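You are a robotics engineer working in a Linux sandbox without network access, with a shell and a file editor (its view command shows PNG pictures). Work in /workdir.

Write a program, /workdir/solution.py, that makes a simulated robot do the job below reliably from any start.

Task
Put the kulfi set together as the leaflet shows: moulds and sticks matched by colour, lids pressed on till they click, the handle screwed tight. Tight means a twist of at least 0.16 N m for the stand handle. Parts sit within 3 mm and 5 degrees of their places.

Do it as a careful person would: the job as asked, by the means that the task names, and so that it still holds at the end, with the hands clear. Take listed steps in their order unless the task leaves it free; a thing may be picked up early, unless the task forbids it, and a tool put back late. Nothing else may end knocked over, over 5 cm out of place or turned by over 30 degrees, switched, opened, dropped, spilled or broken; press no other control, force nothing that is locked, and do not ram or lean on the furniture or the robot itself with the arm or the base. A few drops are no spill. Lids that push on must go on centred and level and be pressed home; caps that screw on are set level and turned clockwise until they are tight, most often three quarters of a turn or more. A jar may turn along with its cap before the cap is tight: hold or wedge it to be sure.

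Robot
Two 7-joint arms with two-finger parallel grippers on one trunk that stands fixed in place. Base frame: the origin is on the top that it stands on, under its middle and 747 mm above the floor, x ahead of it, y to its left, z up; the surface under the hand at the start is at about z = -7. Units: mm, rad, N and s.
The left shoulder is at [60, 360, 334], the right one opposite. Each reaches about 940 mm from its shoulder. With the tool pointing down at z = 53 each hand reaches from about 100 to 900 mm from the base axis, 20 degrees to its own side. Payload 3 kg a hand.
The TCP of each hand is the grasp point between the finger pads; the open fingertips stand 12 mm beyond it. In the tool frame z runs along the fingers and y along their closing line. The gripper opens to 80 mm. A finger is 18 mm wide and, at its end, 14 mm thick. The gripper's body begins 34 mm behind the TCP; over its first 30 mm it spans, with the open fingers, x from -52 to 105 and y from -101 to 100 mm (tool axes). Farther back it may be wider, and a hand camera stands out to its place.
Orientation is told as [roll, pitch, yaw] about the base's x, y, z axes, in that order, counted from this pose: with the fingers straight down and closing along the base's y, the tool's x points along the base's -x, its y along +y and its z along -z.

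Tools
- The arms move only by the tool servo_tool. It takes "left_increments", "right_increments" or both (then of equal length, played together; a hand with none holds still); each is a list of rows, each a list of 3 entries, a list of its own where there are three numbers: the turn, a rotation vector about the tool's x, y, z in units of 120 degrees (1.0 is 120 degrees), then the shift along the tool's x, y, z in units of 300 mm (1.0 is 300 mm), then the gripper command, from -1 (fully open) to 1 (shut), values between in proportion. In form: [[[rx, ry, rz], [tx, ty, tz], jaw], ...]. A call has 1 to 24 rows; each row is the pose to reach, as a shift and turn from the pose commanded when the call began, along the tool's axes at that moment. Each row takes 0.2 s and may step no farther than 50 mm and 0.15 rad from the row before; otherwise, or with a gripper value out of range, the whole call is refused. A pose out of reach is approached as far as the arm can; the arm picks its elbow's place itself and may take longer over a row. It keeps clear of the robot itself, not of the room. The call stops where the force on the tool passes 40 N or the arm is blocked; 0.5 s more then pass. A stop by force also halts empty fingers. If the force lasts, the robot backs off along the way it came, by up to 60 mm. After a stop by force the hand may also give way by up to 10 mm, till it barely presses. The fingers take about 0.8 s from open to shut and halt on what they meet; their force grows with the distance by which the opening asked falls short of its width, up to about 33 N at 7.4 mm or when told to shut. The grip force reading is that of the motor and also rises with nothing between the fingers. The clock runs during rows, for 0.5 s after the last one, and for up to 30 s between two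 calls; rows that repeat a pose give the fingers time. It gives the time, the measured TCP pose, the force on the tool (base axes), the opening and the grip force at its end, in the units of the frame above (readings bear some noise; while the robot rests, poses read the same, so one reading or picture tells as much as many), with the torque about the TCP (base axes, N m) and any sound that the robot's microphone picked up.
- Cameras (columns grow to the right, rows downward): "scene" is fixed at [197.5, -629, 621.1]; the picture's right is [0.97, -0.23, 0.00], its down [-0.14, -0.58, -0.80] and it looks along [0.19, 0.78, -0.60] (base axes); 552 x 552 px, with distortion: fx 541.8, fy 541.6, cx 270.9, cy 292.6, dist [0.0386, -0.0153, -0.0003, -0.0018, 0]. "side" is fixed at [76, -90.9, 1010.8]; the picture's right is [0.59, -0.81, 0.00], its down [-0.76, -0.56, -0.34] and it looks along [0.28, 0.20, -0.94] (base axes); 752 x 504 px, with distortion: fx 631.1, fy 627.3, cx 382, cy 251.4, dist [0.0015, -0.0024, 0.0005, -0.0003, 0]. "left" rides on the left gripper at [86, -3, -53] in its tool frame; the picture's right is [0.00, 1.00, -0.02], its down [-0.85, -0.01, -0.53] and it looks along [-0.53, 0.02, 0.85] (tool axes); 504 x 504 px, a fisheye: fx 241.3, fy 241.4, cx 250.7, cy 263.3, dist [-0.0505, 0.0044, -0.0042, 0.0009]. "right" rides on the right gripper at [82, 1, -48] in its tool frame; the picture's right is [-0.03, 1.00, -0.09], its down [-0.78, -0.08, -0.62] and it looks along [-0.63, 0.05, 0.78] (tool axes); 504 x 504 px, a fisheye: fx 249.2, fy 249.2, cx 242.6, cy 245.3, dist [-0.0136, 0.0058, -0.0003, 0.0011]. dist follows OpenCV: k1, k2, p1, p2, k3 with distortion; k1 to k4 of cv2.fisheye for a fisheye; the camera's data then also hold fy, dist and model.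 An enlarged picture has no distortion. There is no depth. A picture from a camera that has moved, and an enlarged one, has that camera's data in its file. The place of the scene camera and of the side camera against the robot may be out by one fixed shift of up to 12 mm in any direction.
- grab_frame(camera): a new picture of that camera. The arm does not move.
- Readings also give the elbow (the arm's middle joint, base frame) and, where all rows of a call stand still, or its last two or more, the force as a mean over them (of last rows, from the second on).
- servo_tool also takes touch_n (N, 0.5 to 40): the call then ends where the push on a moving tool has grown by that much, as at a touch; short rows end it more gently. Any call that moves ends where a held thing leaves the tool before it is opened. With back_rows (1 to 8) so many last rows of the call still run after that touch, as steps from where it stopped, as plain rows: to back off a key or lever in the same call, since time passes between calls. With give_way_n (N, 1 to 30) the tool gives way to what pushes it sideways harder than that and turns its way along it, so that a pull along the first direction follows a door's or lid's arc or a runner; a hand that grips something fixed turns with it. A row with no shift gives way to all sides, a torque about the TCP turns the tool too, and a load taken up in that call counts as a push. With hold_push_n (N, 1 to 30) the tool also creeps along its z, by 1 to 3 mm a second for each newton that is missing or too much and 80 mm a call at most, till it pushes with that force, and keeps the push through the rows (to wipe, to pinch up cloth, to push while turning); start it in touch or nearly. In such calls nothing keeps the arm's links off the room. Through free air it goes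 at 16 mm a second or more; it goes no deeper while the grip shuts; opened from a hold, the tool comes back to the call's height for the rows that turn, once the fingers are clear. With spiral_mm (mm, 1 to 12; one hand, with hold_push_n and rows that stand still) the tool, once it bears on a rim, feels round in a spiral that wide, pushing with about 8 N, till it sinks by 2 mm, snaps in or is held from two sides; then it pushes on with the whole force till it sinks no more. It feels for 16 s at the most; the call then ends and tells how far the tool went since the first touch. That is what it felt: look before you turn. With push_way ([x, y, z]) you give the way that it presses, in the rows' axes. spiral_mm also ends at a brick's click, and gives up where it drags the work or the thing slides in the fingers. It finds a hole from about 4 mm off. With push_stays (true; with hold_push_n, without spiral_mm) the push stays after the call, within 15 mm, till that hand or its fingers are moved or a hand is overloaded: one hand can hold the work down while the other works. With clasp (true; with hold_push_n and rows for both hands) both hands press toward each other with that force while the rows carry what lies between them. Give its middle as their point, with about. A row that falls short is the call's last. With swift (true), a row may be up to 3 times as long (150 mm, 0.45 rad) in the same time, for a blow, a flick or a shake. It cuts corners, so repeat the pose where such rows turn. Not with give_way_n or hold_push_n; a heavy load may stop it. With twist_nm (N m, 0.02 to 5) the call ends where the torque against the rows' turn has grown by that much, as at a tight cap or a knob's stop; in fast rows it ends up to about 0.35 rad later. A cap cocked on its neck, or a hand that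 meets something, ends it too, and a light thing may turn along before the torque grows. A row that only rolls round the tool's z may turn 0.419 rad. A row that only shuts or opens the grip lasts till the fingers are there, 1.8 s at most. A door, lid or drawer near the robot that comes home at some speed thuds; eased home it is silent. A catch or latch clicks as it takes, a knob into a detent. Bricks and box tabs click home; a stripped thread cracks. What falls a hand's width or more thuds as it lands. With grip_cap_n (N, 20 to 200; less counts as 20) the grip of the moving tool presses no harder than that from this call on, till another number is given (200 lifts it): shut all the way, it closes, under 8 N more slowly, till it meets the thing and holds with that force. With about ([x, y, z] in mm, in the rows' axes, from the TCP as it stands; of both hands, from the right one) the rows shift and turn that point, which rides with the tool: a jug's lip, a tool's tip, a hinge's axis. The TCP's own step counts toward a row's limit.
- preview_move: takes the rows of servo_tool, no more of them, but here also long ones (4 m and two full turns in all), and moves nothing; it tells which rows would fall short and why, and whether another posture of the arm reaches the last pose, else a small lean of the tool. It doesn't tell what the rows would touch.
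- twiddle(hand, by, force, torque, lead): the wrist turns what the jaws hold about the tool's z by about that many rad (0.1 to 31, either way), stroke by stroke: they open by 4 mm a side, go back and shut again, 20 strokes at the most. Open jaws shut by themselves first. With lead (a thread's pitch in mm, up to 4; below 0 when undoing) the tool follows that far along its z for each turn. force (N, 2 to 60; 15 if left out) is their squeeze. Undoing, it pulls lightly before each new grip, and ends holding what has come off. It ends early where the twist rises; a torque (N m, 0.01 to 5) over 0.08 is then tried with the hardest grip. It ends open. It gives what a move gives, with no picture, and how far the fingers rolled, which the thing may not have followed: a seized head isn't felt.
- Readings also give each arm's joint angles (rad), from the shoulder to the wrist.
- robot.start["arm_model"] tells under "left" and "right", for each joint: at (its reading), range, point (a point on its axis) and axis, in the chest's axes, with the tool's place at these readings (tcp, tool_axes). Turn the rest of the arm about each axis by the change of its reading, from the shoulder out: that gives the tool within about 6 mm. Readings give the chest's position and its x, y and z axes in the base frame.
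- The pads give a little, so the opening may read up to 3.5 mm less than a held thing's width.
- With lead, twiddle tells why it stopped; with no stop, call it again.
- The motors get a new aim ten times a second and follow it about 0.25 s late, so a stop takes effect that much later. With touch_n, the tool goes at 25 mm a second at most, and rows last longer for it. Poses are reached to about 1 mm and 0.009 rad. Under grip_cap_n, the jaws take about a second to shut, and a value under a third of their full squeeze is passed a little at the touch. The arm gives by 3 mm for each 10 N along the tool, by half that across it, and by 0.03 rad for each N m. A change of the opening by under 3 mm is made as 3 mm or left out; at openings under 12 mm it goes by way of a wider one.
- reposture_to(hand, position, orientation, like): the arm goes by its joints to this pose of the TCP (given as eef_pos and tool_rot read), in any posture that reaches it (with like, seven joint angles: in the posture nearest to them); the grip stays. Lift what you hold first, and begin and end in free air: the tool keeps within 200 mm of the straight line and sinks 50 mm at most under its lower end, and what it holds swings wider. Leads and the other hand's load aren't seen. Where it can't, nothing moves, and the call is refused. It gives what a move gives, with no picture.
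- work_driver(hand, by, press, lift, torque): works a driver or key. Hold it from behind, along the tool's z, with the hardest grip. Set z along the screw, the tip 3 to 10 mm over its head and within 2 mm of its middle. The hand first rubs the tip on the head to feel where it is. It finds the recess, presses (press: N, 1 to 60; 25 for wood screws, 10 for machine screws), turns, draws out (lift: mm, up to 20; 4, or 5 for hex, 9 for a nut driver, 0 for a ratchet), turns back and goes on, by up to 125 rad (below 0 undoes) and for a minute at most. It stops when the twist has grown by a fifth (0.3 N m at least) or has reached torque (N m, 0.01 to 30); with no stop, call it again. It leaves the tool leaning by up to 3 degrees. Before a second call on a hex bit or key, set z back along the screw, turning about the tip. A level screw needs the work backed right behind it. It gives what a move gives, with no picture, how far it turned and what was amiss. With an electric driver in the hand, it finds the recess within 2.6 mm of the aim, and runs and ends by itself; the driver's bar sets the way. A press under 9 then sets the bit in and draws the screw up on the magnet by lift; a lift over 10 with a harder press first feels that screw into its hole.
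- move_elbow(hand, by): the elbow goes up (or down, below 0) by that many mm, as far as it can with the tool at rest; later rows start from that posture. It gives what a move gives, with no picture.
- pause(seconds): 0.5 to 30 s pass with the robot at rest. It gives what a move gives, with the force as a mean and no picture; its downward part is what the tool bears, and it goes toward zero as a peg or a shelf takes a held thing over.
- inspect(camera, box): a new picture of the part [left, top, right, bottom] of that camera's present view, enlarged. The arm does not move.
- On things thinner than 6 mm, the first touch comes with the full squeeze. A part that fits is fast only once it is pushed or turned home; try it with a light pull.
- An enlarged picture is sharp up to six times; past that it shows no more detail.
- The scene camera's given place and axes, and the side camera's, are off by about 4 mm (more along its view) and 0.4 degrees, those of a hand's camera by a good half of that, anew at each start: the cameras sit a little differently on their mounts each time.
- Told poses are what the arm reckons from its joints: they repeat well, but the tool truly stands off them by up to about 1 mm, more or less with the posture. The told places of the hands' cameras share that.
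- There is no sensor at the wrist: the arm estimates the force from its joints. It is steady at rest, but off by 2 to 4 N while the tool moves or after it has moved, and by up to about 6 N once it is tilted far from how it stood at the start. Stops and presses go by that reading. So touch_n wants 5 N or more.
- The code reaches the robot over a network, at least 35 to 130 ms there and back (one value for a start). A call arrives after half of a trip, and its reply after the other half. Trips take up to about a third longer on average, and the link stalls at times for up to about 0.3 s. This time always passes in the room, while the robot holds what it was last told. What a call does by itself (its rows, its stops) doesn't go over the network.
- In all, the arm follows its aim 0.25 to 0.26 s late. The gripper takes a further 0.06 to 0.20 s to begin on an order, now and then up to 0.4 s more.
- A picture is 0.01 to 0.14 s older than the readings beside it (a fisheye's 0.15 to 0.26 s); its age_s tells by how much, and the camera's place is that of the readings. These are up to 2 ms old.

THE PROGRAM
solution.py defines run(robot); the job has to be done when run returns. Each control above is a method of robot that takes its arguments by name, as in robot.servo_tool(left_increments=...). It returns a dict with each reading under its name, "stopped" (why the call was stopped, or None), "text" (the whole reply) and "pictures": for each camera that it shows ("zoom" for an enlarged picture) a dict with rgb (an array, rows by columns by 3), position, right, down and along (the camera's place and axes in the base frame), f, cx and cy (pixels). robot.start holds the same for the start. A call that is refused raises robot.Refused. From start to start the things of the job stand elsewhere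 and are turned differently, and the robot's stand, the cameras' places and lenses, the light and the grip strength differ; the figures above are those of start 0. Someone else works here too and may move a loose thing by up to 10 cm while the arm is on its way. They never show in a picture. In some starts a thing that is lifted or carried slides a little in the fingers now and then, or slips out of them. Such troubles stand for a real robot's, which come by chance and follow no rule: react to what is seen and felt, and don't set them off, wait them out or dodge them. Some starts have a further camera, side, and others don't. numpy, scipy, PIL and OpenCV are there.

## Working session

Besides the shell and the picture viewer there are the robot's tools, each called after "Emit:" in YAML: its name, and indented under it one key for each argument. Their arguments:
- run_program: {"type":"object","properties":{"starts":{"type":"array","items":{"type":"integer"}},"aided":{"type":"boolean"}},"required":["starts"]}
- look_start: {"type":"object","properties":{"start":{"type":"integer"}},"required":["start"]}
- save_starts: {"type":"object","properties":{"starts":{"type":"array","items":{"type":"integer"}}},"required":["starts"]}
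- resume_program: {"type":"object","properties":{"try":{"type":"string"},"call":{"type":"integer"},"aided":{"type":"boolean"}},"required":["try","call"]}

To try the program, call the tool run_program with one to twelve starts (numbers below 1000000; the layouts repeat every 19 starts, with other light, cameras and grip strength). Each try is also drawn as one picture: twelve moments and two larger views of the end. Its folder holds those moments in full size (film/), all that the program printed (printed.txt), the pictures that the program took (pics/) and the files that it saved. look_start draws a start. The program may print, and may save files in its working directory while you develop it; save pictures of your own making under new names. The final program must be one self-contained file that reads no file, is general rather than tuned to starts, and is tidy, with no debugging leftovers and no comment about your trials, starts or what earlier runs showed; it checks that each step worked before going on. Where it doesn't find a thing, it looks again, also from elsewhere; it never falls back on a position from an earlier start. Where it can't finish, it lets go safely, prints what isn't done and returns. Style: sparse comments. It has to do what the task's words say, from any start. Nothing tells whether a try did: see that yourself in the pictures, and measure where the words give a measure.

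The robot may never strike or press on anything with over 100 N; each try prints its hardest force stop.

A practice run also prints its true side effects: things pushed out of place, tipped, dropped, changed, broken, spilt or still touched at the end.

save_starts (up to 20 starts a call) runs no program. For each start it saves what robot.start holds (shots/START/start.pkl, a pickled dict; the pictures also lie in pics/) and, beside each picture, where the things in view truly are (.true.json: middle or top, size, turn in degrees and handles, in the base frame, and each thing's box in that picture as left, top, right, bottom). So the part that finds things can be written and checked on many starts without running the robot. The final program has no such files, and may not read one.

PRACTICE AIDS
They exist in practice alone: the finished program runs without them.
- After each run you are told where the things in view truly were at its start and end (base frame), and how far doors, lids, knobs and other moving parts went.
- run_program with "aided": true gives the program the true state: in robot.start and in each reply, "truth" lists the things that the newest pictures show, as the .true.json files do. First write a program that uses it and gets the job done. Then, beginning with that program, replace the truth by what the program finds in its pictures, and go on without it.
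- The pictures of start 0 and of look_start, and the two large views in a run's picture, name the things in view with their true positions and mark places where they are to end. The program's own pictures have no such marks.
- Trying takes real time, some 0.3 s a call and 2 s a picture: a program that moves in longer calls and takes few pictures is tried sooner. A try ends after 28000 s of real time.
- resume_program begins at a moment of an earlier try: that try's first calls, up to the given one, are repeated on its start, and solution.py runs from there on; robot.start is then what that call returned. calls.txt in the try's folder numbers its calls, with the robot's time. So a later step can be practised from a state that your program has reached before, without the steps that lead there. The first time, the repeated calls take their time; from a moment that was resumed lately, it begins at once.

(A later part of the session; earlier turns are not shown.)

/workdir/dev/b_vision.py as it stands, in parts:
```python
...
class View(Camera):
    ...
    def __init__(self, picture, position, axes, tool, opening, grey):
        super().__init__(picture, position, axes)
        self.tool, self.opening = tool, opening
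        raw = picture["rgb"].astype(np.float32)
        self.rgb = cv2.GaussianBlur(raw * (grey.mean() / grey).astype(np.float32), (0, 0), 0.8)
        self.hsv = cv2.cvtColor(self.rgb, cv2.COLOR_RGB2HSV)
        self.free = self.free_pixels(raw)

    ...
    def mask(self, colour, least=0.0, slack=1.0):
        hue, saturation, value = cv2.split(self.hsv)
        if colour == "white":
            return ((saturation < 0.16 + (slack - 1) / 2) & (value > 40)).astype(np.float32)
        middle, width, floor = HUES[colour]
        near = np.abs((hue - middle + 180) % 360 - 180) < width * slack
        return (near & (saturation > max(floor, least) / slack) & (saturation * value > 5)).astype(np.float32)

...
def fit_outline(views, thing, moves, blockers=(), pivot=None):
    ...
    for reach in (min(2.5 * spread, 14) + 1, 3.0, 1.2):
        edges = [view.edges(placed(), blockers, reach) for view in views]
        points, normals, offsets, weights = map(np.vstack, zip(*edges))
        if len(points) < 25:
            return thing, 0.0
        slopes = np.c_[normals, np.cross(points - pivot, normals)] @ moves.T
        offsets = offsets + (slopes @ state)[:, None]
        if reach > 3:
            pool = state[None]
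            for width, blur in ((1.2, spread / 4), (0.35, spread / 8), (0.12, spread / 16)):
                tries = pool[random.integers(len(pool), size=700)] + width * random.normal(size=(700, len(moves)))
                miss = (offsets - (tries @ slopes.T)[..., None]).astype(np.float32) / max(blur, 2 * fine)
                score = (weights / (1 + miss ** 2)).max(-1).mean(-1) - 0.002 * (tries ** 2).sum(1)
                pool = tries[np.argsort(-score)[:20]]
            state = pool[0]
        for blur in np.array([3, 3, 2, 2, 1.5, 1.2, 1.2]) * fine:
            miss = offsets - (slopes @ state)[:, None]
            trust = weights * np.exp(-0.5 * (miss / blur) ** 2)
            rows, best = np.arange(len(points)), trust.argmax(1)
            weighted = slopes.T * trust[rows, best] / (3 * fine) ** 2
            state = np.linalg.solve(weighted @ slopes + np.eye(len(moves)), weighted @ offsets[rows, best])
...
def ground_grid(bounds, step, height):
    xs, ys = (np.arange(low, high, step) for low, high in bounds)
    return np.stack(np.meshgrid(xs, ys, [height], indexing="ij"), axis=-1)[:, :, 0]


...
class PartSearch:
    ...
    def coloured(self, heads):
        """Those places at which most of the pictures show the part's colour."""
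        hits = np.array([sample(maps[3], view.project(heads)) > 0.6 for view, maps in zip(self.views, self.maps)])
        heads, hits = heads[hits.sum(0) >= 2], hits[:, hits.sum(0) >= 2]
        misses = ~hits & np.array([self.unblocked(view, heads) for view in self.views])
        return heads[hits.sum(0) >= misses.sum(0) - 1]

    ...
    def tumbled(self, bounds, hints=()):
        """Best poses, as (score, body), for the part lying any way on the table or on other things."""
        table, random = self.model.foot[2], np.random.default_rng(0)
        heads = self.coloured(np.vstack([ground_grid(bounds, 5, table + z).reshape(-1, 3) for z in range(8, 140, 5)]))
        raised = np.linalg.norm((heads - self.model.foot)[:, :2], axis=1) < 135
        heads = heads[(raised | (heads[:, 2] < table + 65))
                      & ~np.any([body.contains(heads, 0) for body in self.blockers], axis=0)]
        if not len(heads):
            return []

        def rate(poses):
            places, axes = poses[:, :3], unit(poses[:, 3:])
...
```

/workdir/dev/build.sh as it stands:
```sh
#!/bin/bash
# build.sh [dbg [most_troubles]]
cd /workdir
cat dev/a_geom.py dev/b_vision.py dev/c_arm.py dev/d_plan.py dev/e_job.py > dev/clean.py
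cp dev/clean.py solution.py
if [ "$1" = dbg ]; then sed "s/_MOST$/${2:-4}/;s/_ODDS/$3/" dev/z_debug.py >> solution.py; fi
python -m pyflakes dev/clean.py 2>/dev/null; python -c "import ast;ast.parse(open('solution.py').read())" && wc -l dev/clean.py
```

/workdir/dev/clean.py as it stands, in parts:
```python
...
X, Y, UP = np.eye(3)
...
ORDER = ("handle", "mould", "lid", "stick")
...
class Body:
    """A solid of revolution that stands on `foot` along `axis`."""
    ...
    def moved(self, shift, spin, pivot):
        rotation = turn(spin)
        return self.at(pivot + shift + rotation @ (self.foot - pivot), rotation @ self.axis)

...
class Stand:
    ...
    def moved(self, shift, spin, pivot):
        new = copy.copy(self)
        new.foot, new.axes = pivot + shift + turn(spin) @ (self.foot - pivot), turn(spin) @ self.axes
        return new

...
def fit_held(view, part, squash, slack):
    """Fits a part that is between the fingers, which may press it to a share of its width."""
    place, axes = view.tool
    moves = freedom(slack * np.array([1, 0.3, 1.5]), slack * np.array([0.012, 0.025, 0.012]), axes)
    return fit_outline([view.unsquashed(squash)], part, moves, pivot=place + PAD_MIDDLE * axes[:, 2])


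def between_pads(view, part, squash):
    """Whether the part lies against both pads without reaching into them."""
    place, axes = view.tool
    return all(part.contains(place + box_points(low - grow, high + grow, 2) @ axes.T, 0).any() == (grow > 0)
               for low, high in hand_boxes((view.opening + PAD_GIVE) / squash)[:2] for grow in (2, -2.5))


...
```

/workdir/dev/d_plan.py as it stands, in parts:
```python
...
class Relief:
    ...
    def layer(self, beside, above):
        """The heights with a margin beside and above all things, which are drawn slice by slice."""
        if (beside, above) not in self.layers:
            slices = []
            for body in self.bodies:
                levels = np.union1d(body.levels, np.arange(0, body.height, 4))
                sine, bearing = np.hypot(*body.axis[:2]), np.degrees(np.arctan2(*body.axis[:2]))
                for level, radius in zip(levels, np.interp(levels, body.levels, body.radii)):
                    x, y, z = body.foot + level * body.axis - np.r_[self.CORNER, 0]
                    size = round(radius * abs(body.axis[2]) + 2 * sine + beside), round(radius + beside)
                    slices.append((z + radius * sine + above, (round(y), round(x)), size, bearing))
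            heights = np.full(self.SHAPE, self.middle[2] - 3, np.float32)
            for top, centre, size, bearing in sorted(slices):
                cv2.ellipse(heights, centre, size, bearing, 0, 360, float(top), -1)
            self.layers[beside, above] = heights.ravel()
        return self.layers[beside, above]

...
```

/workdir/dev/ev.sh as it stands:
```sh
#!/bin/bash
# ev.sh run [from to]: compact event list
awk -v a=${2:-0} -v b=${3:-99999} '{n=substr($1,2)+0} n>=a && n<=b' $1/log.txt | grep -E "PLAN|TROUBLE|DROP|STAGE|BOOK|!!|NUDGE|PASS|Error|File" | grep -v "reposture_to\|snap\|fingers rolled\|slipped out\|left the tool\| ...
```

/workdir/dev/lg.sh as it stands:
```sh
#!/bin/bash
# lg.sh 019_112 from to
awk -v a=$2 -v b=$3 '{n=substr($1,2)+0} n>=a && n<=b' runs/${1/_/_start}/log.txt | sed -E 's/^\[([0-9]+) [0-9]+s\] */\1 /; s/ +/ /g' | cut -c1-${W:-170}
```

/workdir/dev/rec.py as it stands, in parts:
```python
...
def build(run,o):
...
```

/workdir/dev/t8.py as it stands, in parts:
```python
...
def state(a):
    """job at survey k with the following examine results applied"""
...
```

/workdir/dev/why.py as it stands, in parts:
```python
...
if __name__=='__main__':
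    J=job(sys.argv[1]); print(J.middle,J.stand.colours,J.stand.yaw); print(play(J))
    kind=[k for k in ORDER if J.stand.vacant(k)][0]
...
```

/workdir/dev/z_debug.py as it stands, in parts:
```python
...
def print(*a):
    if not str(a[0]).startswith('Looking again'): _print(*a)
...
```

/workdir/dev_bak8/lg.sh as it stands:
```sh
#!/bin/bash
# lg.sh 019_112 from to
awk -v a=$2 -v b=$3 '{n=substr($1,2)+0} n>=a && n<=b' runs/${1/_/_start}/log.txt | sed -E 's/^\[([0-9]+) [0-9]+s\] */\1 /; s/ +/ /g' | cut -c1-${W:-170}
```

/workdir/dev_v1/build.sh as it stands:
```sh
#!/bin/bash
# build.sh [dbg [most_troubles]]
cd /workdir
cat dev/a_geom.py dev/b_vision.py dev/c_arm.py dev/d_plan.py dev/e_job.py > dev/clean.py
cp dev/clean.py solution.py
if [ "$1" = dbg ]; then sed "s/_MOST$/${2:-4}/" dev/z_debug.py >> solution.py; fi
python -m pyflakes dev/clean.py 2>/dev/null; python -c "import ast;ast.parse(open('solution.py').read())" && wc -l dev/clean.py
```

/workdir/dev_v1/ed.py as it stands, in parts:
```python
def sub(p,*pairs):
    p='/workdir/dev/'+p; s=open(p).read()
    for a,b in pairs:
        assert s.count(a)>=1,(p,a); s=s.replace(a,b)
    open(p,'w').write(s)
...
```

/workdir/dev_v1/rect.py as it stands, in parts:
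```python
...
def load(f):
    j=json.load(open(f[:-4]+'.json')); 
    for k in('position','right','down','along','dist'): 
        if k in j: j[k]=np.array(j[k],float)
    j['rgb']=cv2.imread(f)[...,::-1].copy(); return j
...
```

```bash
cd /workdir; cp -r dev dev_bak9; cat dev/ed.py; python3 - <<'E'
import sys; sys.path.insert(0,'dev')
from ed import *
sub('dev/b_vision.py',
 ("        self.hsv = cv2.cvtColor(self.rgb, cv2.COLOR_RGB2HSV)\n",""),
 ("cv2.split(self.hsv)","cv2.split(cv2.cvtColor(self.rgb, cv2.COLOR_RGB2HSV))"),
 ("heads = self.coloured(np.vstack([ground_grid(bounds, 5, table + z).reshape(-1, 3) for z in range(8, 140, 5)]))",
  "heads = np.vstack([self.coloured(ground_grid(bounds, 5, table + z).reshape(-1, 3)) for z in range(8, 140, 5)])"))
sub('dev/d_plan.py',("self.layers[beside, above] = heights.ravel()","self.layers[beside, above] = heights.ravel().astype(np.float16)"))
E
grep -n hsv dev/[a-e]_*.py; dev/build.sh >/dev/null; time OMP_NUM_THREADS=1 python3 dev/mem.py
```

```text
def sub(p,*pairs):
    p='/workdir/dev/'+p; s=open(p).read()
    for a,b in pairs:
        assert s.count(a)>=1,(p,a); s=s.replace(a,b)
    open(p,'w').write(s)
def func(p,name,text,indent=4):
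    """replace a def (method if indent=4) by text"""
    import re
    p='/workdir/dev/'+p; s=open(p).read()
    m=list(re.finditer(r'^'+' '*indent+r'def '+name+r'\(.*\n(?:(?:'+' '*(indent+1)+r'.*)?\n)*',s,re.M)); assert len(m)==1,(name,len(m)); m=m[0]
    old=m.group(0); tail=old[len(old.rstrip('\n')):]
    open(p,'w').write(s[:m.start()]+(text.strip('\n')+tail if text else '')+s[m.end():])
dev/b_vision.py:53:        self.hsv = cv2.cvtColor(self.rgb, cv2.COLOR_RGB2HSV)
dev/b_vision.py:100:        hue, saturation, value = cv2.split(self.hsv)
import 90 90
job 227 166
find 272 199
 h:r0(0.1)>None m:l12(0.9)>4 m:r12(0.9)>5 m:r24(0.9)>2 m:r24(0.9)>0 m:r36(3.8)>3 m:r36(3.9)>1 l:r0(0.4)>1 l:l0(0.5)>4 l:r0(1.4)>0 l:l24(5.5)>[294. 115.] l:r0(0.6)>5 l:l24(5.5)>[294. 115.] l:r0(0.6)>2 l:l0(8.9)>3 s:l0(0.1)>5 s:l0(0.1)>4 s:l0(0.2)>0 s:l0(0.3)>3 s:l0(0.3)>2 s:l12(0.6)>1
play 305 263
job 380 305
find 523 371
choose 523 425Traceback (most recent call last):
  File "<stdin>", line 3, in <module>
  File "/workdir/dev/ed.py", line 2, in sub
    p='/workdir/dev/'+p; s=open(p).read()
                           ~~~~^^^
FileNotFoundError: [Errno 2] No such file or directory: '/workdir/dev/dev/b_vision.py'

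real	1m52.805s
user	1m51.530s
sys	0m1.515s
```

```bash
cd /workdir; python3 - <<'E'
import sys; sys.path.insert(0,'dev')
from ed import *
sub('b_vision.py',
 ("        self.hsv = cv2.cvtColor(self.rgb, cv2.COLOR_RGB2HSV)\n",""),
 ("cv2.split(self.hsv)","cv2.split(cv2.cvtColor(self.rgb, cv2.COLOR_RGB2HSV))"),
 ("heads = self.coloured(np.vstack([ground_grid(bounds, 5, table + z).reshape(-1, 3) for z in range(8, 140, 5)]))",
  "heads = np.vstack([self.coloured(ground_grid(bounds, 5, table + z).reshape(-1, 3)) for z in range(8, 140, 5)])"))
sub('d_plan.py',("self.layers[beside, above] = heights.ravel()","self.layers[beside, above] = heights.ravel().astype(np.float16)"))
E
grep -n hsv dev/[a-e]_*.py; dev/build.sh >/dev/null; time OMP_NUM_THREADS=1 python3 dev/mem.py
```

```text
import 90 90
job 214 143
find 257 190
 h:r0(0.1)>None m:l12(0.9)>4 m:r12(0.9)>5 m:r24(0.9)>2 m:r24(0.9)>0 m:r36(3.8)>3 m:r36(3.9)>1 l:r0(0.4)>1 l:l0(0.5)>4 l:r0(1.4)>0 l:l24(5.5)>[294. 115.] l:r0(0.6)>5 l:l24(5.5)>[294. 115.] l:r0(0.6)>2 l:l0(8.9)>3 s:l0(0.1)>5 s:l0(0.1)>4 s:l0(0.2)>0 s:l0(0.3)>3 s:l0(0.3)>2 s:l12(0.6)>1
play 257 206
job 306 234
find 437 299
choose 437 363
real	2m6.238s
user	2m5.573s
sys	0m1.203s
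```

```bash
cd /workdir; python3 - <<'E'
import sys; sys.path.insert(0,'dev')
from ed import *
sub('b_vision.py',
 ("            pool = state[None]\n","            pool, some = state[None], slice(None, None, len(points) // 700 + 1)\n"),
 ("miss = (offsets - (tries @ slopes.T)[..., None])","miss = (offsets[some] - (tries @ slopes[some].T)[..., None])"),
 ("score = (weights / (1 + miss ** 2))","score = (weights[some] / (1 + miss ** 2))"))
E
dev/build.sh >/dev/null; sed -i 's/^print(play(J))/#print(play(J))/' dev/mem.py; time OMP_NUM_THREADS=1 python3 dev/mem.py; dev/ev.sh runs/026_start148 | cut -c1-170 | grep -v "BOOK.*home" | tail -30;  dev/ev.sh runs/026_start149 | cut -c1-170 | grep -v "BOOK.*home" | tail -36
```

```text
import 89 90
job 214 143
find 257 190
job 260 187
find 322 261
choose 335 312
129 PLAN blue-handle [427 477 4 ] left lean0 cost0.1/0.0
165 PLAN green-mould [364 391 4 ] left lean12 cost0.5/0.2
199 PLAN green-mould [310 568 1] left lean12 cost0.5/0.3
232 PLAN pink-mould [223 566 4] left lean24 cost0.9/0.4
265 PLAN yellow-mould [316 482 4 ] left lean36 cost3.8/0.6
299 PLAN yellow-mould [257 462 4 ] left lean36 cost6.4/0.6
334 PLAN pink-mould [254 393 4 ] left lean36 cost6.0/0.8
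367 PLAN white-lid [284 -29 4 ] left lean0 cost0.4/0.0
403 PLAN white-lid [ 293 -103 4 ] left lean0 cost0.4/0.0
438 PLAN white-lid [ 395 -101 4 ] right lean0 cost0.5/0.0
477 PLAN white-lid [ 402 -168 4 ] right lean0 cost0.5/0.0
512 PLAN white-lid [ 269 -213 4 ] left lean0 cost1.1/0.6
552 PLAN white-lid [375 18 4 ] right lean0 cost1.2/0.6
592 PLAN green-stick [ 503 -180 4 ] right lean0 cost0.2/0.1
649 TROUBLE the green-stick does not go in
926 PLAN yellow-stick [ 495 -135 4 ] left lean0 cost0.3/0.1
966 PLAN green-stick [489 -92 4 ] left lean12 cost0.6/0.4
1001 PLAN pink-stick [467 41 4 ] left lean0 cost0.7/0.7
1034 PLAN pink-stick [482 -49 4 ] right lean0 cost0.8/0.7
1072 PLAN yellow-stick [474 -4 4 ] right lean-12 cost0.6/0.3
126 PLAN blue-handle [ 407 -184 0] right lean0 cost0.0/0.0
166 PLAN yellow-mould [331 -73 0] left lean12 cost0.4/0.2
203 PLAN yellow-mould [ 314 -173 0] right lean12 cost0.5/0.2
240 PLAN green-mould [282 -36 0] right lean12 cost0.5/0.2
273 PLAN pink-mould [ 332 -270 0] right lean12 cost0.9/0.5
306 PLAN pink-mould [ 267 -235 0] left lean-12 cost3.3/0.3
345 PLAN green-mould [ 260 -151 0] right lean36 cost3.8/0.6
357 TROUBLE the green-mould is not where it was
413 BOOK green-mould loose [ -81 -325 10] tilt84
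413 PLAN green-mould [ 274 -268 13] az0.10 left lean78 cost9.3/0.1
436 STAGE green-mould [192 46 -1]
447 PLAN green-mould [192 46 -4] right lean36 cost3.8/0.6
485 PLAN white-lid [395 538 0] left lean0 cost0.4/0.0
525 PLAN white-lid [394 422 0] left lean0 cost0.6/0.1
560 PLAN white-lid [334 534 0] left lean0 cost1.1/0.6
596 PLAN white-lid [374 342 0] left lean0 cost1.7/1.2
632 PLAN white-lid [327 422 0] left lean24 cost5.3/0.4
656 STAGE white-lid [300 -59 -1]
665 PLAN white-lid [300 -59 -0] right lean0 cost0.4/0.0
705 PLAN white-lid [289 358 0] left lean36 cost5.8/0.6
732 STAGE white-lid [300 -61 -1]
741 PLAN white-lid [300 -61 -0] right lean0 cost0.6/0.0
781 PLAN yellow-stick [504 498 -0] left lean0 cost0.2/0.1
819 PLAN pink-stick [507 540 0] left lean0 cost0.1/0.0
853 PLAN green-stick [501 411 0] left lean0 cost0.2/0.2
888 PLAN pink-stick [503 454 0] left lean0 cost0.2/0.0
922 PLAN yellow-stick [497 364 0] left lean-12 cost1.0/0.4
955 PLAN green-stick [497 324 0] left lean0 cost1.7/0.0
1032 TROUBLE the green-stick does not go in
1154 STAGE green-stick [498 324 -1]
1163 TROUBLE the green-stick found no flat place
real	1m11.554s
user	1m10.605s
sys	0m1.325s
```

```bash
cd /workdir; dev/lg.sh 026_148 592 930 | cut -c1-150 | head -120
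```

```text
592 fit locate white lid q0.95 d[-0.2 -0.5 -0.3] tilt0.0/0.0
592 BOOK white lid home [-0.2 -0.5 -0.3] tilt0.0 
592 PLAN green stick [ 503. -180.5 4. ] az1.00 right lean0 w13.8 cost0.2/0.1 cpu4
599 fit locate green stick q0.88 d[ 1.5 -0.1 -1.1] tilt0.1/0.1 err[0.5 0.4 0.4] tt0
602 fit locate green stick q0.87 d[ 0.4 0.1 -0.2] tilt0.0/0.1 err[0.9 0.5 0.1] tt0
604 feel 8 free left over [ 0.3 -0.3 0.6] F [ 1.7 -0.4 1.7]
605 width 13.0 q [0.57, 0.22, -0.18, 2.46, 0.1, 0.46, -0.61]
612 fit locate_held green stick q0.69 d[-0.1 -0.1 -0.1] tilt0.5/0.7 err[ 0.8 0.7 -0.6] tt0
614 fit locate_held green stick q0.74 d[-0.2 0. 0.1] tilt0.1/1.9 err[0.4 0.5 0.3] tt0
614 fit locate_stand stand q0.90 d[-0.5 -0.7 0. ] yaw-0.0 err[-0.4 0. ] tt0
614 SEAT green stick 1 q [1.02, 0.46, 0.07, 1.53, -0.04, 1.15, 0.58]
618 fit locate_held green stick q0.62 d[-0.2 -0. 0.1] tilt0.2/0.1 err[ 1. 0.6 -0.2] tt1
620 fit locate_held green stick q0.81 d[ 1.5 0.9 -1.3] tilt1.7/5.6 err[ 3.4 1.8 -0.3] tt1
626 fit locate_held green stick q0.76 d[-0.1 -0.3 0.2] tilt0.7/0.5 err[-1. 2.8 -0.2] tt6
626 fit locate_stand stand q0.91 d[0.7 0.4 0. ] yaw0.0 err[0.2 0.4] tt0
626 SEAT green stick 1 q [0.9, 0.53, 0.26, 1.42, -0.21, 1.29, -0.64]
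630 fit locate_held green stick q0.78 d[ 0.2 -0. 0. ] tilt0.3/0.4 err[-0.2 3. -0.5] tt5
631 fit locate white lid q0.95 d[-0.3 -0.1 -0.1] tilt0.0/0.0
634 feel 6 touch left over [ 0.4 0. 85.5] F [-1.6 0.2 0.5]
637 fit locate_held green stick q0.80 d[-0. 0.4 -0.1] tilt0.7/0.7 err[-0.4 3.8 0.1] tt5
638 fit locate white lid q0.94 d[-0.1 0.1 0.2] tilt0.0/0.0
641 feel 6 touch left over [ 0.2 0.2 84.7] F [ 0.1 -0.7 0.4]
644 fit locate_held green stick q0.76 d[ 0.1 -0.5 0.4] tilt0.6/0.5 err[-0.3 3.3 0.1] tt6
645 fit locate white lid q0.95 d[-0.2 0.1 0.1] tilt0.0/0.0
648 feel 6 touch left over [-0.1 0.1 85.5] F [-0.9 0.1 -1.4]
649 TROUBLE the green stick does not go in
684 SURVEY 6 views 5 of 5 cpu17 stand [353.3 188.6 -0. ] | ys475,-4 ys495,-135 gs490,-92 ps468,41 ps481,-50
694 fit locate_held green stick q0.68 d[0.6 0.1 0.3] tilt0.7/1.6 err[-2.5 -0.6 0.1] tt6
696 fit locate_held green stick q0.70 d[0.5 0.1 0.3] tilt0.5/1.1 err[-2.6 -0.6 0.3] tt6
696 fit locate_stand stand q0.87 d[-0.6 -0.4 -0. ] yaw-0.3 err[-0.3 1.1] tt0
696 SEAT green stick 4 q [1.07, 0.02, 0.03, 2.17, -0.09, 0.87, -2.37]
700 fit locate_held green stick q0.75 d[-0. -0. -0.1] tilt0.0/0.2 err[-2.4 -0.7 -0.2] tt5
701 fit locate white lid q0.95 d[ 0.2 -0.1 -0.2] tilt0.0/0.0
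704 feel 6 touch left over [ 0.3 1.2 85.9] F [0.6 0. 1.1]
707 fit locate_held green stick q0.76 d[0.4 0.1 0.2] tilt0.5/0.5 err[-2.4 -0.4 0.2] tt5
708 fit locate white lid q0.91 d[-0. -0.1 -0. ] tilt0.0/0.0
711 feel 6 touch left over [ 0.6 0.3 86.2] F [-0.9 -0.2 0.5]
714 fit locate_held green stick q0.77 d[ 0.1 -0. -0.1] tilt0.3/0.1 err[-1.6 0.2 0.4] tt4
715 fit locate white lid q0.93 d[-0.1 0. -0.2] tilt0.0/0.0
718 feel 6 touch left over [ 0.2 0.8 86. ] F [-0.2 -0.4 2. ]
719 TROUBLE the green stick does not go in
753 SURVEY 6 views 5 of 5 cpu7 stand [353.2 188.4 -0. ] | ys496,-136 ys474,-4 gs490,-92 ps468,41 ps481,-49
763 fit locate_held green stick q0.72 d[-0.1 0.1 0.1] tilt0.2/1.8 err[2.2 1. 0.9] tt6
765 fit locate_held green stick q0.75 d[ 0.9 0.4 -1.1] tilt0.3/2.0 err[1.8 0.8 1.3] tt6
765 fit locate_stand stand q0.91 d[-0.9 -1.1 0. ] yaw-0.5 err[-0.7 0.3] tt0
765 SEAT green stick 1 q [1.15, 0.53, -0.12, 1.41, 0.13, 1.3, 0.62]
769 fit locate_held green stick q0.78 d[ 1. 0.3 -0.6] tilt1.1/1.0 err[3. 1.3 0. ] tt5
770 fit locate white lid q0.94 d[ 0.6 0.3 -0. ] tilt0.0/0.0
773 feel 6 touch left over [ 0.4 -0.3 85.4] F [1.5 0.6 0.9]
776 fit locate_held green stick q0.80 d[ 0.4 0.1 -0.3] tilt0.5/0.4 err[ 3.2 1. -0.6] tt6
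777 fit locate white lid q0.94 d[ 0.9 0.3 -0.2] tilt0.0/0.0
780 feel 6 touch left over [-0.6 0.2 79.1] F [0.7 0.6 0.2]
783 fit locate_held green stick q0.79 d[ 0.3 0.1 -0.3] tilt0.2/0.6 err[ 3.5 1.4 -0.7] tt6
784 fit locate white lid q0.92 d[ 1.1 0.4 -0. ] tilt0.0/0.0
787 feel 6 touch left over [ 0. -0.1 78.4] F [-0.8 0.8 2.1]
789 feel 14 touch left over [ 0.1 0.1 80.6] F [ 1.4 -0.2 1.8]
790 TROUBLE the green stick does not go in
823 SURVEY 6 views 5 of 5 cpu8 stand [353.2 188.5 -0. ] | ys474,-4 ys496,-136 gs490,-93 ps468,41 ps482,-48
833 fit locate_held green stick q0.80 d[-1.1 -0.7 -0.1] tilt1.2/1.5 err[ 4.6 1.3 -0.9] tt9
833 fit locate_stand stand q0.89 d[-0.9 -1.8 0. ] yaw-0.4 err[-0.7 -0.3] tt0
833 SEAT green stick 4 q [0.96, 0.11, 0.11, 2.01, 0.06, 1.1, 0.64]
837 fit locate_held green stick q0.81 d[-0.8 -0.3 0.4] tilt0.9/1.0 err[ 3.5 0.9 -0.6] tt8
838 fit locate white lid q0.93 d[ 0.6 1.2 -0.1] tilt0.0/0.0
841 feel 6 touch left over [ 0.6 0.6 78.2] F [ 0.4 0.1 -0.7]
843 feel 14 touch left over [ 0.3 0.7 80.7] F [0.4 0. 2.5]
846 fit locate_held green stick q0.80 d[-0.7 -0.4 0. ] tilt0.6/0.6 err[ 4.4 1.1 -1.2] tt9
847 fit locate white lid q0.92 d[0.8 1.4 0.1] tilt0.0/0.0
850 feel 6 touch left over [-0.1 0.6 77.8] F [ 1.3 -0.2 2. ]
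852 feel 14 touch left over [-0.2 1. 79.6] F [-0.8 1.6 1.8]
855 fit locate_held green stick q0.74 d[-1. -0.5 -0.5] tilt0.9/0.8 err[ 6.3 1.6 -1.8] tt11
856 fit locate white lid q0.89 d[ 1.4 0.8 -0.1] tilt0.0/0.0
859 feel 6 touch left over [-0.5 0.6 76.4] F [-0.2 0.3 -0.1]
861 feel 14 touch left over [-0.4 0.9 75.3] F [2.3 2.1 1.4]
862 TROUBLE the green stick does not go in
895 SURVEY 6 views 5 of 5 cpu6 stand [353.5 188.2 -0. ] | ys474,-4 ys496,-135 gs490,-92 ps468,41 ps482,-50
905 fit locate_held green stick q0.57 d[ 0.3 -2.4 1.2] tilt2.4/6.1 err[-0.6 8.1 -2.7] tt20
907 fit locate_held green stick q0.87 d[-0.1 -0.1 0.1] tilt0.1/19.9 err[-0.1 0.3 0.1] tt20
913 fit locate_held green stick q0.81 d[ 0.1 -0.2 0.2] tilt0.2/0.2 err[ 0.4 -0.1 0.7] tt0
913 fit locate_stand stand q0.89 d[-0. -1.1 0. ] yaw-0.3 err[0.5 0.1] tt0
913 SEAT green stick 4 q [0.92, -0.0, 0.13, 2.23, 0.24, 0.76, -0.95]
917 fit locate_held green stick q0.81 d[-0. -0.1 0.1] tilt0.1/0.2 err[0.1 0.5 0.5] tt0
918 fit locate white lid q0.95 d[0.2 0.2 0.3] tilt0.0/0.0
920 feel 6 touch left over [0.8 0.3 6. ] F [-1.8 -0.1 1.4]
921 feel 14 touch left over [ 0.8 -0.2 9. ] F [ 0.1 -0.3 2.7]
925 fit locate_stand stand q0.83 d[-0.2 -0. 0. ] yaw-0.0 err[0.3 0.1] tt0
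926 fit locate green stick q0.89 d[ 1. 0.8 -0.6] tilt0.2/0.2 err[0.2 0.1 0.2] tt0
926 BOOK green stick home [ 1. 1.1 -0.6] tilt0.2 err[0.2 0.1 0.2] tt0
926 PLAN yellow stick [ 495.5 -135.3 4. ] az1.00 left lean0 w13.8 cost0.3/0.1 cpu3
```

```bash
cd /workdir; OMP_NUM_THREADS=1 python3 dev/rec.py runs/026_start148 612,614,618,620,630,917 3 500
```

```text
(no output)
```

View /workdir/my/a.png

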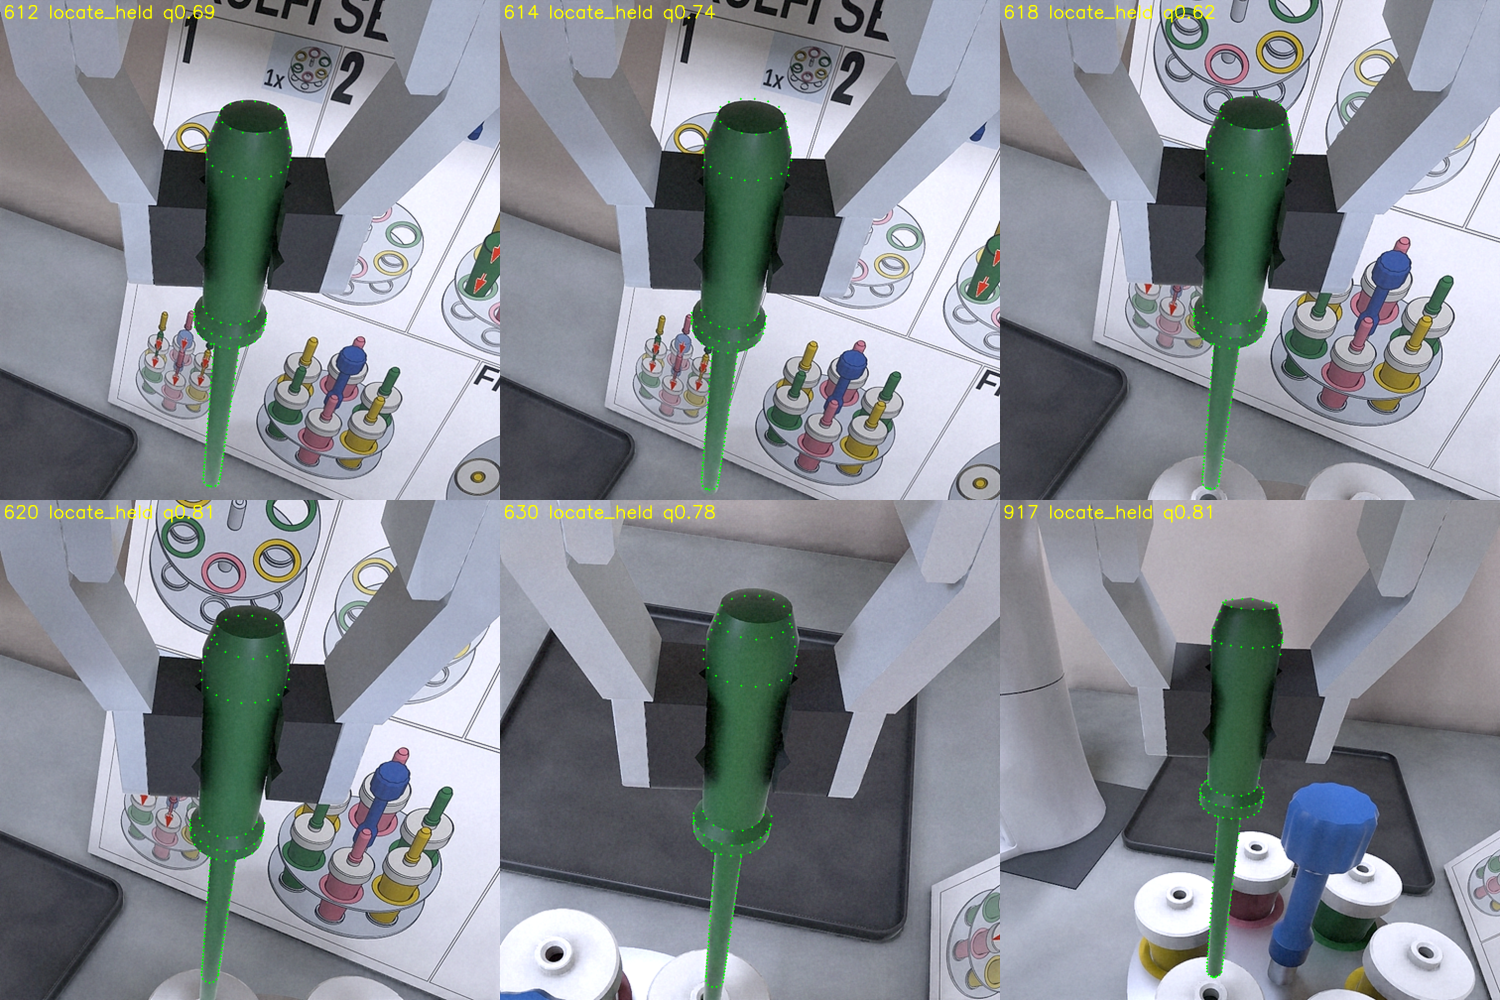

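```bash
cd /workdir; dev/lg.sh 026_149 955 1234 | cut -c1-130 | grep -v "locate white\|locate_stand" | head -70; dev/lg.sh 026_149 306 358 | cut -c1-130
```

```text
955 fit locate yellow stick q0.84 d[ 0.4 -0.8 -0.8] tilt0.3/0.3 err[-0.1 0.4 -0.7] tt0
955 BOOK yellow stick home [ 0.1 -0.8 -0.8] tilt0.3 err[-0.1 0.4 -0.7] tt0
955 PLAN green stick [497.3 324.4 0.7] az1.00 left lean0 w13.4 cost1.7/0.0 cpu1
963 fit locate green stick q0.87 d[ 1.5 0.4 -1.7] tilt0.2/0.2 err[-0.2 -0.2 -1.3] tt0
966 fit locate green stick q0.83 d[ 0.1 -0.1 -0.2] tilt0.3/0.4 err[-0.1 -0.3 -1.5] tt0
968 feel 8 free left over [0.7 0. 0.3] F [ 0.6 -1.3 0.8]
969 width 12.9 q [0.1, 0.16, -0.01, 2.59, 0.0, 0.39, -0.05]
977 fit locate_held green stick q0.70 d[-0.6 -0. 0.4] tilt0.4/0.1 err[-0.5 -0.3 -0.5] tt0
979 fit locate_held green stick q0.67 d[ 0.1 -0.1 -0. ] tilt0.2/0.2 err[-0.7 -0.3 -0.7] tt0
979 SEAT green stick 2 q [0.84, -0.71, -0.1, 2.85, -0.08, 1.0, -2.2]
983 fit locate_held green stick q0.63 d[-0. -0. -0.] tilt0.1/0.2 err[-1.4 0. -0.2] tt0
985 fit locate_held green stick q0.73 d[0.9 0. 0.2] tilt0.9/8.1 err[-6.4 -0.5 -1.3] tt0
992 fit locate_held green stick q0.70 d[-0.2 0.2 0.1] tilt0.6/0.5 err[ 1.7 -4.5 -2.5] tt8
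994 fit locate_held green stick q0.80 d[-0.1 0.2 0.3] tilt0.0/10.0 err[ 1.8 -4.6 -7.2] tt8
1001 fit locate_held green stick q0.69 d[-0. -0. 0.] tilt0.1/0.3 err[-5.3 4. -6.4] tt2
1003 fit locate_held green stick q0.72 d[ 0.5 -0.4 0.2] tilt0.8/4.4 err[-6.4 4.6 -5.7] tt2
1003 SEAT green stick 2 q [0.98, -0.67, -0.24, 2.79, -0.16, 1.05, -2.79]
1007 fit locate_held green stick q0.69 d[-0. 0. -0.1] tilt0.1/0.2 err[-5.2 3.8 -6.3] tt2
1009 fit locate_held green stick q0.73 d[ 1.7 -1. 0.3] tilt2.9/0.2 err[-5.2 3.8 -6.2] tt2
1013 feel 6 touch left over [ 0.4 -0.3 77.5] F [ 0.9 -2.1 1.5]
1016 fit locate_held green stick q0.71 d[-0.1 0.1 0.1] tilt0.2/0.3 err[-5.8 3.1 -6.2] tt2
1018 fit locate_held green stick q0.70 d[ 1.4 -0.9 0.6] tilt2.0/4.2 err[-6.3 3.4 -5.1] tt2
1022 feel 6 touch left over [ 0.5 -0.4 77.7] F [ 1.6 -0.8 1.2]
1025 fit locate_held green stick q0.72 d[-0.1 0.1 0. ] tilt0.2/0.4 err[-5.2 3.4 -6.6] tt2
1027 fit locate_held green stick q0.73 d[ 0.5 -0.4 0.5] tilt0.3/3.1 err[-4.8 3.1 -5.1] tt2
1031 feel 6 touch left over [ 0.2 -0.2 77.7] F [ 0.4 -1.3 2. ]
1032 TROUBLE the green stick does not go in
1068 SURVEY 6 views 0 of 0 cpu6 stand [347.9 119.3 -3.3] | 
1079 fit locate_held green stick q0.73 d[ 0.2 -0. 0.3] tilt0.3/0.5 err[-6.4 -0.6 -5.3] tt2
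1079 SEAT green stick 2 q [0.94, -0.68, -0.22, 2.81, -0.12, 1.03, -2.18]
1083 fit locate_held green stick q0.61 d[0.2 0. 0.1] tilt0.1/0.2 err[-5.8 -0.6 -5.9] tt2
1085 fit locate_held green stick q0.62 d[2.1 0.1 0.8] tilt2.1/4.3 err[-6.2 -0.7 -4.6] tt2
1089 feel 6 touch left over [ 0.6 0.2 78.1] F [ 0.1 -0.6 0.9]
1092 fit locate_held green stick q0.60 d[0.1 0. 0.1] tilt0.1/0.2 err[-6.2 -0.3 -5.5] tt2
1094 fit locate_held green stick q0.65 d[1.4 0.1 0.8] tilt1.3/4.0 err[-6.8 -0.3 -4.4] tt2
1098 feel 6 touch left over [ 0.6 -0.3 78.2] F [ 0.9 -0.8 1.5]
1101 fit locate_held green stick q0.65 d[0. 0.1 0.1] tilt0.0/0.5 err[-6. 0.2 -5.4] tt2
1103 fit locate_held green stick q0.66 d[1.1 0. 0.3] tilt1.2/8.7 err[-5.7 0.1 -1.5] tt2
1107 feel 6 touch left over [ 0.9 -0.3 78.4] F [ 0.2 -0.8 1.1]
1108 TROUBLE the green stick does not go in
1142 SURVEY 6 views 0 of 0 cpu7 stand [347.4 119.4 -3.3] | 
1152 fit locate_held green stick q0.68 d[-0.2 0. 0.1] tilt0.2/0.4 err[ 5.8 -0.3 -5.6] tt2
1154 fit locate_held green stick q0.68 d[-0.3 0.1 0.3] tilt0.1/0.3 err[ 5.4 -0.3 -6.1] tt2
1154 STAGE green stick [498.7 324.7 -1.2] q [0.24, -0.02, -0.16, 2.64, 0.0, 0.49, -0.06]
1158 fit locate_held green stick q0.67 d[-0.3 0.1 0.3] tilt0.1/0.0 err[ 4.6 -0.1 -5.2] tt2
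1160 fit locate_held green stick q0.70 d[-1.2 0.2 0.3] tilt1.6/11.3 err[ 5.9 -0.2 -1.8] tt2
1163 feel 6 touch left over [ 0.5 0.2 38.2] F [-0.3 -0.5 1.3]
1163 TROUBLE the green stick found no flat place
1196 SURVEY 6 views 0 of 0 cpu6 stand [347.1 119.1 -3.3] | 
1208 fit locate_held green stick q0.80 d[-0. -0.2 0. ] tilt0.3/0.5 err[-3.7 4.6 -5.8] tt2
1208 SEAT green stick 2 q [1.19, -0.71, -0.42, 2.79, -0.31, 1.08, -3.03]
1212 fit locate_held green stick q0.75 d[ 0. 0.1 -0.1] tilt0.1/0.4 err[-2.9 5. -5.3] tt2
1216 feel 6 touch left over [ 0.4 -0.3 78.5] F [ 1.8 -0.6 2.1]
1219 fit locate_held green stick q0.74 d[ 0. -0. 0.1] tilt0.0/0.4 err[-3.4 5. -4.8] tt2
1223 feel 6 touch left over [-0.9 0.9 1.5] F [-1.2 1.8 2.2]
1224 feel 14 touch left over [-0.2 0.8 4.3] F [-0.2 0.9 2.1]
1229 fit locate green stick q0.76 d[-1.3 0.8 -0.8] tilt0.3/0.3 err[-0.7 0.3 -0.7] tt0
1229 BOOK green stick home [-1.5 1.1 -0.8] tilt0.3 err[-0.7 0.3 -0.7] tt0
306 fit locate pink mould q0.96 d[-0.3 -0.7 -0.4] tilt0.0/0.0 err[ 0.6 0.3 -0.6] tt0
306 BOOK pink mould home [-0.3 -0.7 -0.4] tilt0.0 err[ 0.6 0.3 -0.6] tt0
306 PLAN pink mould [ 267.7 -235.8 0.7] az1.00 left lean-12 w43.8 cost3.3/0.3 cpu1
319 fit locate pink mould q0.93 d[-0.8 1.8 -1.9] tilt0.0/0.0 err[-0.2 -0. -0.9] tt0
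322 fit locate pink mould q0.92 d[ 0.5 0. -0. ] tilt0.0/0.1 err[ 0.3 0. -0.9] tt0
324 feel 8 free left over [-0.4 -0.1 0.3] F [-0.6 0.6 -0.1]
325 width 40.7 q [0.83, 0.61, 0.37, 2.05, -0.42, 0.34, 0.06]
333 fit locate_held pink mould q0.98 d[-1.5 -0.8 0.5] tilt0.3/0.2 err[-1. -0.2 -0.9] tt0
333 fit locate_stand stand q0.94 d[-1.3 0.5 0. ] yaw-0.1 err[-0.7 0.4] tt0
333 SEAT pink mould 0 q [0.3, -0.32, 0.16, 2.59, 0.28, 0.98, -2.21]
337 fit locate_held pink mould q0.98 d[ 0.1 -0. 0.2] tilt0.1/0.3 err[-0.9 -0.2 -0.6] tt1
338 fit locate_stand stand q0.79 d[ 0.4 -0.7 0. ] yaw0.3 err[-0.3 -0.3] tt0
340 feel 6 touch left over [-0.3 -0.4 7.1] F [0.4 0.2 0.4]
344 fit locate_stand stand q0.70 d[ 0. 0.1 -0. ] yaw-0.1 err[-0.3 -0.2] tt0
345 fit locate pink mould q0.91 d[ 0.2 -0.1 -0.3] tilt0.3/0.3 err[-0.4 -0.2 -0.6] tt0
345 BOOK pink mould home [ 0. -0.1 -0.3] tilt0.3 err[-0.4 -0.2 -0.6] tt0
345 PLAN green mould [ 260.5 -151.8 0.7] az1.00 right lean36 w43.8 cost3.8/0.6 cpu1
357 fit locate green mould q0.07 d[ 0.8 -10.9 0.1] tilt0.0/0.0
357 TROUBLE the green mould is not where it was
```

```bash
cd /workdir; cat > dev/hs0.py <<'E'
# list held fits with truth errors
from rec import *
rows=[]
for run in sorted(glob.glob('runs/019_*')+glob.glob('runs/02[0146]_*')):
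    try: R=pickle.load(open(f'{run}/rec.pkl','rb'))
    except Exception: continue
    for i,(t,w,d,truth) in enumerate(R):
        if t!='fit' or w!='locate_held' or not truth: continue
        b=Body(*d[5][1:]); g=Body(*d[1][1:])
        T=[x for x in truth if x['name'].endswith(b.kind)]
        e=tl=np.nan
        if T:
            x=min(T,key=lambda x:np.linalg.norm(x['centre']-b.centre)); e=np.linalg.norm(x['centre']-b.centre); tl=np.degrees(b.tilt)-x['tilt']
            if e>25: e=np.nan
        rows.append((run,i,d[0][1],b.kind,b.colour,d[6],e,tl))
pickle.dump(rows,open('dev/held.pkl','wb'))
for k in ORDER:
    for c in ('blue','white','pink','yellow','green'):
        r=[x for x in rows if x[3]==k and x[4]==c]
        if r:
            q=np.array([x[5] for x in r]); e=np.array([x[6] for x in r])
            print(k,c,len(r),'q pct',np.percentile(q,[1,5,25,50]).round(2),'q<.72',(q<.72).mean().round(2),'err>2.5',(e>2.5).sum(),sorted({x[0][5:] for x in r if x[6]>2.5}))
E
OMP_NUM_THREADS=1 python3 dev/hs0.py
```

```text
handle blue 202 q pct [0.5  0.57 0.63 0.66] q<.72 0.84 err>2.5 1 ['021_start138']
mould pink 214 q pct [0.53 0.75 0.87 0.91] q<.72 0.04 err>2.5 9 ['019_start111', '021_start135', '024_start140']
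mould yellow 210 q pct [0.65 0.71 0.89 0.94] q<.72 0.07 err>2.5 4 ['019_start120', '020_start128', '020_start131', '021_start134']
mould green 245 q pct [0.54 0.65 0.8  0.87] q<.72 0.16 err>2.5 23 ['019_start111', '019_start116', '020_start127', '020_start131', '021_start134', '021_start135', '024_start143', '026_start149', '026_start153', '026_start158']
lid white 703 q pct [0.28 0.64 0.84 0.9 ] q<.72 0.07 err>2.5 0 []
stick pink 150 q pct [0.55 0.74 0.87 0.92] q<.72 0.05 err>2.5 4 ['019_start119', '021_start138']
stick yellow 170 q pct [0.53 0.6  0.87 0.93] q<.72 0.13 err>2.5 27 ['019_start121', '019_start122', '020_start128']
stick green 210 q pct [0.55 0.64 0.74 0.8 ] q<.72 0.22 err>2.5 62 ['019_start115', '020_start123', '020_start128', '021_start133', '021_start138', '026_start148', '026_start149', '026_start151']
```

```bash
cd /workdir; python3 - <<'E'
import pickle,itertools
rows=pickle.load(open('dev/held.pkl','rb'))
for run,g in itertools.groupby([x for x in rows if x[6]>2.5],key=lambda x:(x[0][5:],x[3],x[4])):
    g=list(g); print(run,len(g),' '.join(f"{x[2]}:q{x[5]:.2f},e{x[6]:.0f},t{x[7]:.0f}" for x in g[:4]))
E
```

```text
('019_start111', 'mould', 'green') 2 188:q0.80,e3,t1 192:q0.86,e3,t0
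('019_start111', 'mould', 'pink') 5 306:q0.90,e3,t1 341:q0.91,e4,t-0 345:q0.96,e4,t1 351:q0.95,e4,t-0
('019_start111', 'mould', 'green') 3 386:q0.70,e3,t-0 388:q0.73,e4,t-0 392:q0.83,e3,t0
('019_start115', 'stick', 'green') 3 1075:q0.26,e23,t-10 1077:q0.83,e6,t-3 1083:q0.82,e3,t-1
('019_start116', 'mould', 'green') 1 403:q0.55,e17,t-0
('019_start119', 'stick', 'pink') 1 669:q0.55,e16,t0
('019_start120', 'mould', 'yellow') 1 267:q0.74,e24,t42
('019_start121', 'stick', 'yellow') 1 784:q0.59,e14,t1
('019_start122', 'stick', 'yellow') 1 843:q0.41,e14,t1
('020_start123', 'stick', 'green') 1 709:q0.78,e6,t9
('020_start127', 'mould', 'green') 1 415:q0.60,e7,t6
('020_start128', 'mould', 'yellow') 1 388:q0.53,e15,t13
('020_start128', 'stick', 'yellow') 25 1036:q0.74,e7,t6 1042:q0.75,e7,t-7 1046:q0.67,e6,t-7 1048:q0.67,e5,t-5
('020_start128', 'stick', 'green') 12 1263:q0.71,e6,t15 1269:q0.65,e13,t12 1275:q0.51,e11,t-9 1277:q0.84,e8,t2
('020_start131', 'mould', 'green') 4 254:q0.87,e3,t-0 258:q0.84,e3,t1 319:q0.81,e4,t-0 323:q0.85,e3,t-0
('020_start131', 'mould', 'yellow') 1 469:q0.99,e3,t-0
('021_start133', 'stick', 'green') 2 677:q0.65,e3,t7 683:q0.55,e6,t8
('021_start134', 'mould', 'yellow') 1 457:q0.68,e4,t-4
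('021_start134', 'mould', 'green') 2 531:q0.74,e3,t-3 535:q0.70,e3,t-3
('021_start135', 'mould', 'green') 2 289:q0.83,e3,t1 293:q0.81,e3,t0
('021_start135', 'mould', 'pink') 3 488:q0.68,e5,t16 515:q0.74,e3,t-4 531:q0.76,e3,t-3
('021_start138', 'handle', 'blue') 1 152:q0.55,e3,t-0
('021_start138', 'stick', 'green') 1 879:q0.75,e7,t8
('021_start138', 'stick', 'pink') 3 994:q0.86,e11,t14 1000:q0.76,e10,t-12 1004:q0.72,e9,t-11
('024_start140', 'mould', 'pink') 1 371:q0.55,e6,t5
('024_start143', 'mould', 'green') 1 403:q0.64,e3,t3
('026_start148', 'stick', 'green') 16 620:q0.81,e4,t5 626:q0.76,e3,t-6 630:q0.78,e3,t-5 637:q0.80,e4,t-4
('026_start149', 'mould', 'green') 1 440:q0.68,e3,t-3
('026_start149', 'stick', 'green') 26 879:q0.67,e7,t15 985:q0.73,e7,t8 992:q0.70,e5,t-8 994:q0.80,e9,t2
('026_start151', 'stick', 'green') 1 784:q0.77,e3,t6
('026_start153', 'mould', 'green') 4 250:q0.82,e3,t-1 254:q0.82,e4,t1 386:q0.84,e5,t2 390:q0.77,e4,t-3
('026_start158', 'mould', 'green') 2 341:q0.50,e3,t0 343:q0.53,e3,t-0
```

```bash
cd /workdir; cat > dev/hs1.py <<'E'
# cache hypotheses for held views with a good reference: hs1.py kind part nparts
from rec import *
kind,part,n=sys.argv[1],int(sys.argv[2]),int(sys.argv[3])
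rows=[x for x in pickle.load(open('dev/held.pkl','rb')) if x[3]==kind and x[6]<1.6 and abs(x[7])<1.3]
rows.sort(key=lambda x:x[5]); rows=rows[:50]+rows[50::12]
out=[]
for run,i,*_ in rows[part::n]:
    d=pickle.load(open(f'{run}/rec.pkl','rb'))[i][2]
    v,thing,moves,bl,pivot,ref,q=build(run,d)
    place,axes=v.tool
    G=[ref.moved(-s*ref.axis,0*UP,place).moved(0,a*axes[:,1],place) for a in np.arange(-0.48,0.5,0.16) for s in (-4,4,12)]
    H=[]
    for g in G:
        h,_=fit_held(v,g,1,3.5); h,qq=fit_held(v,h,1,1.5)
        if between_pads(v,h,1): H.append((h.foot,h.axis,qq))
    out.append((run,d,H))
pickle.dump(out,open(f'dev/hyp_{kind}{part}.pkl','wb'))
E
time (OMP_NUM_THREADS=1 python3 dev/hs1.py stick 0 2 & OMP_NUM_THREADS=1 python3 dev/hs1.py stick 1 2; wait)
```

```text
real	1m31.749s
user	2m53.215s
sys	0m3.161s
```

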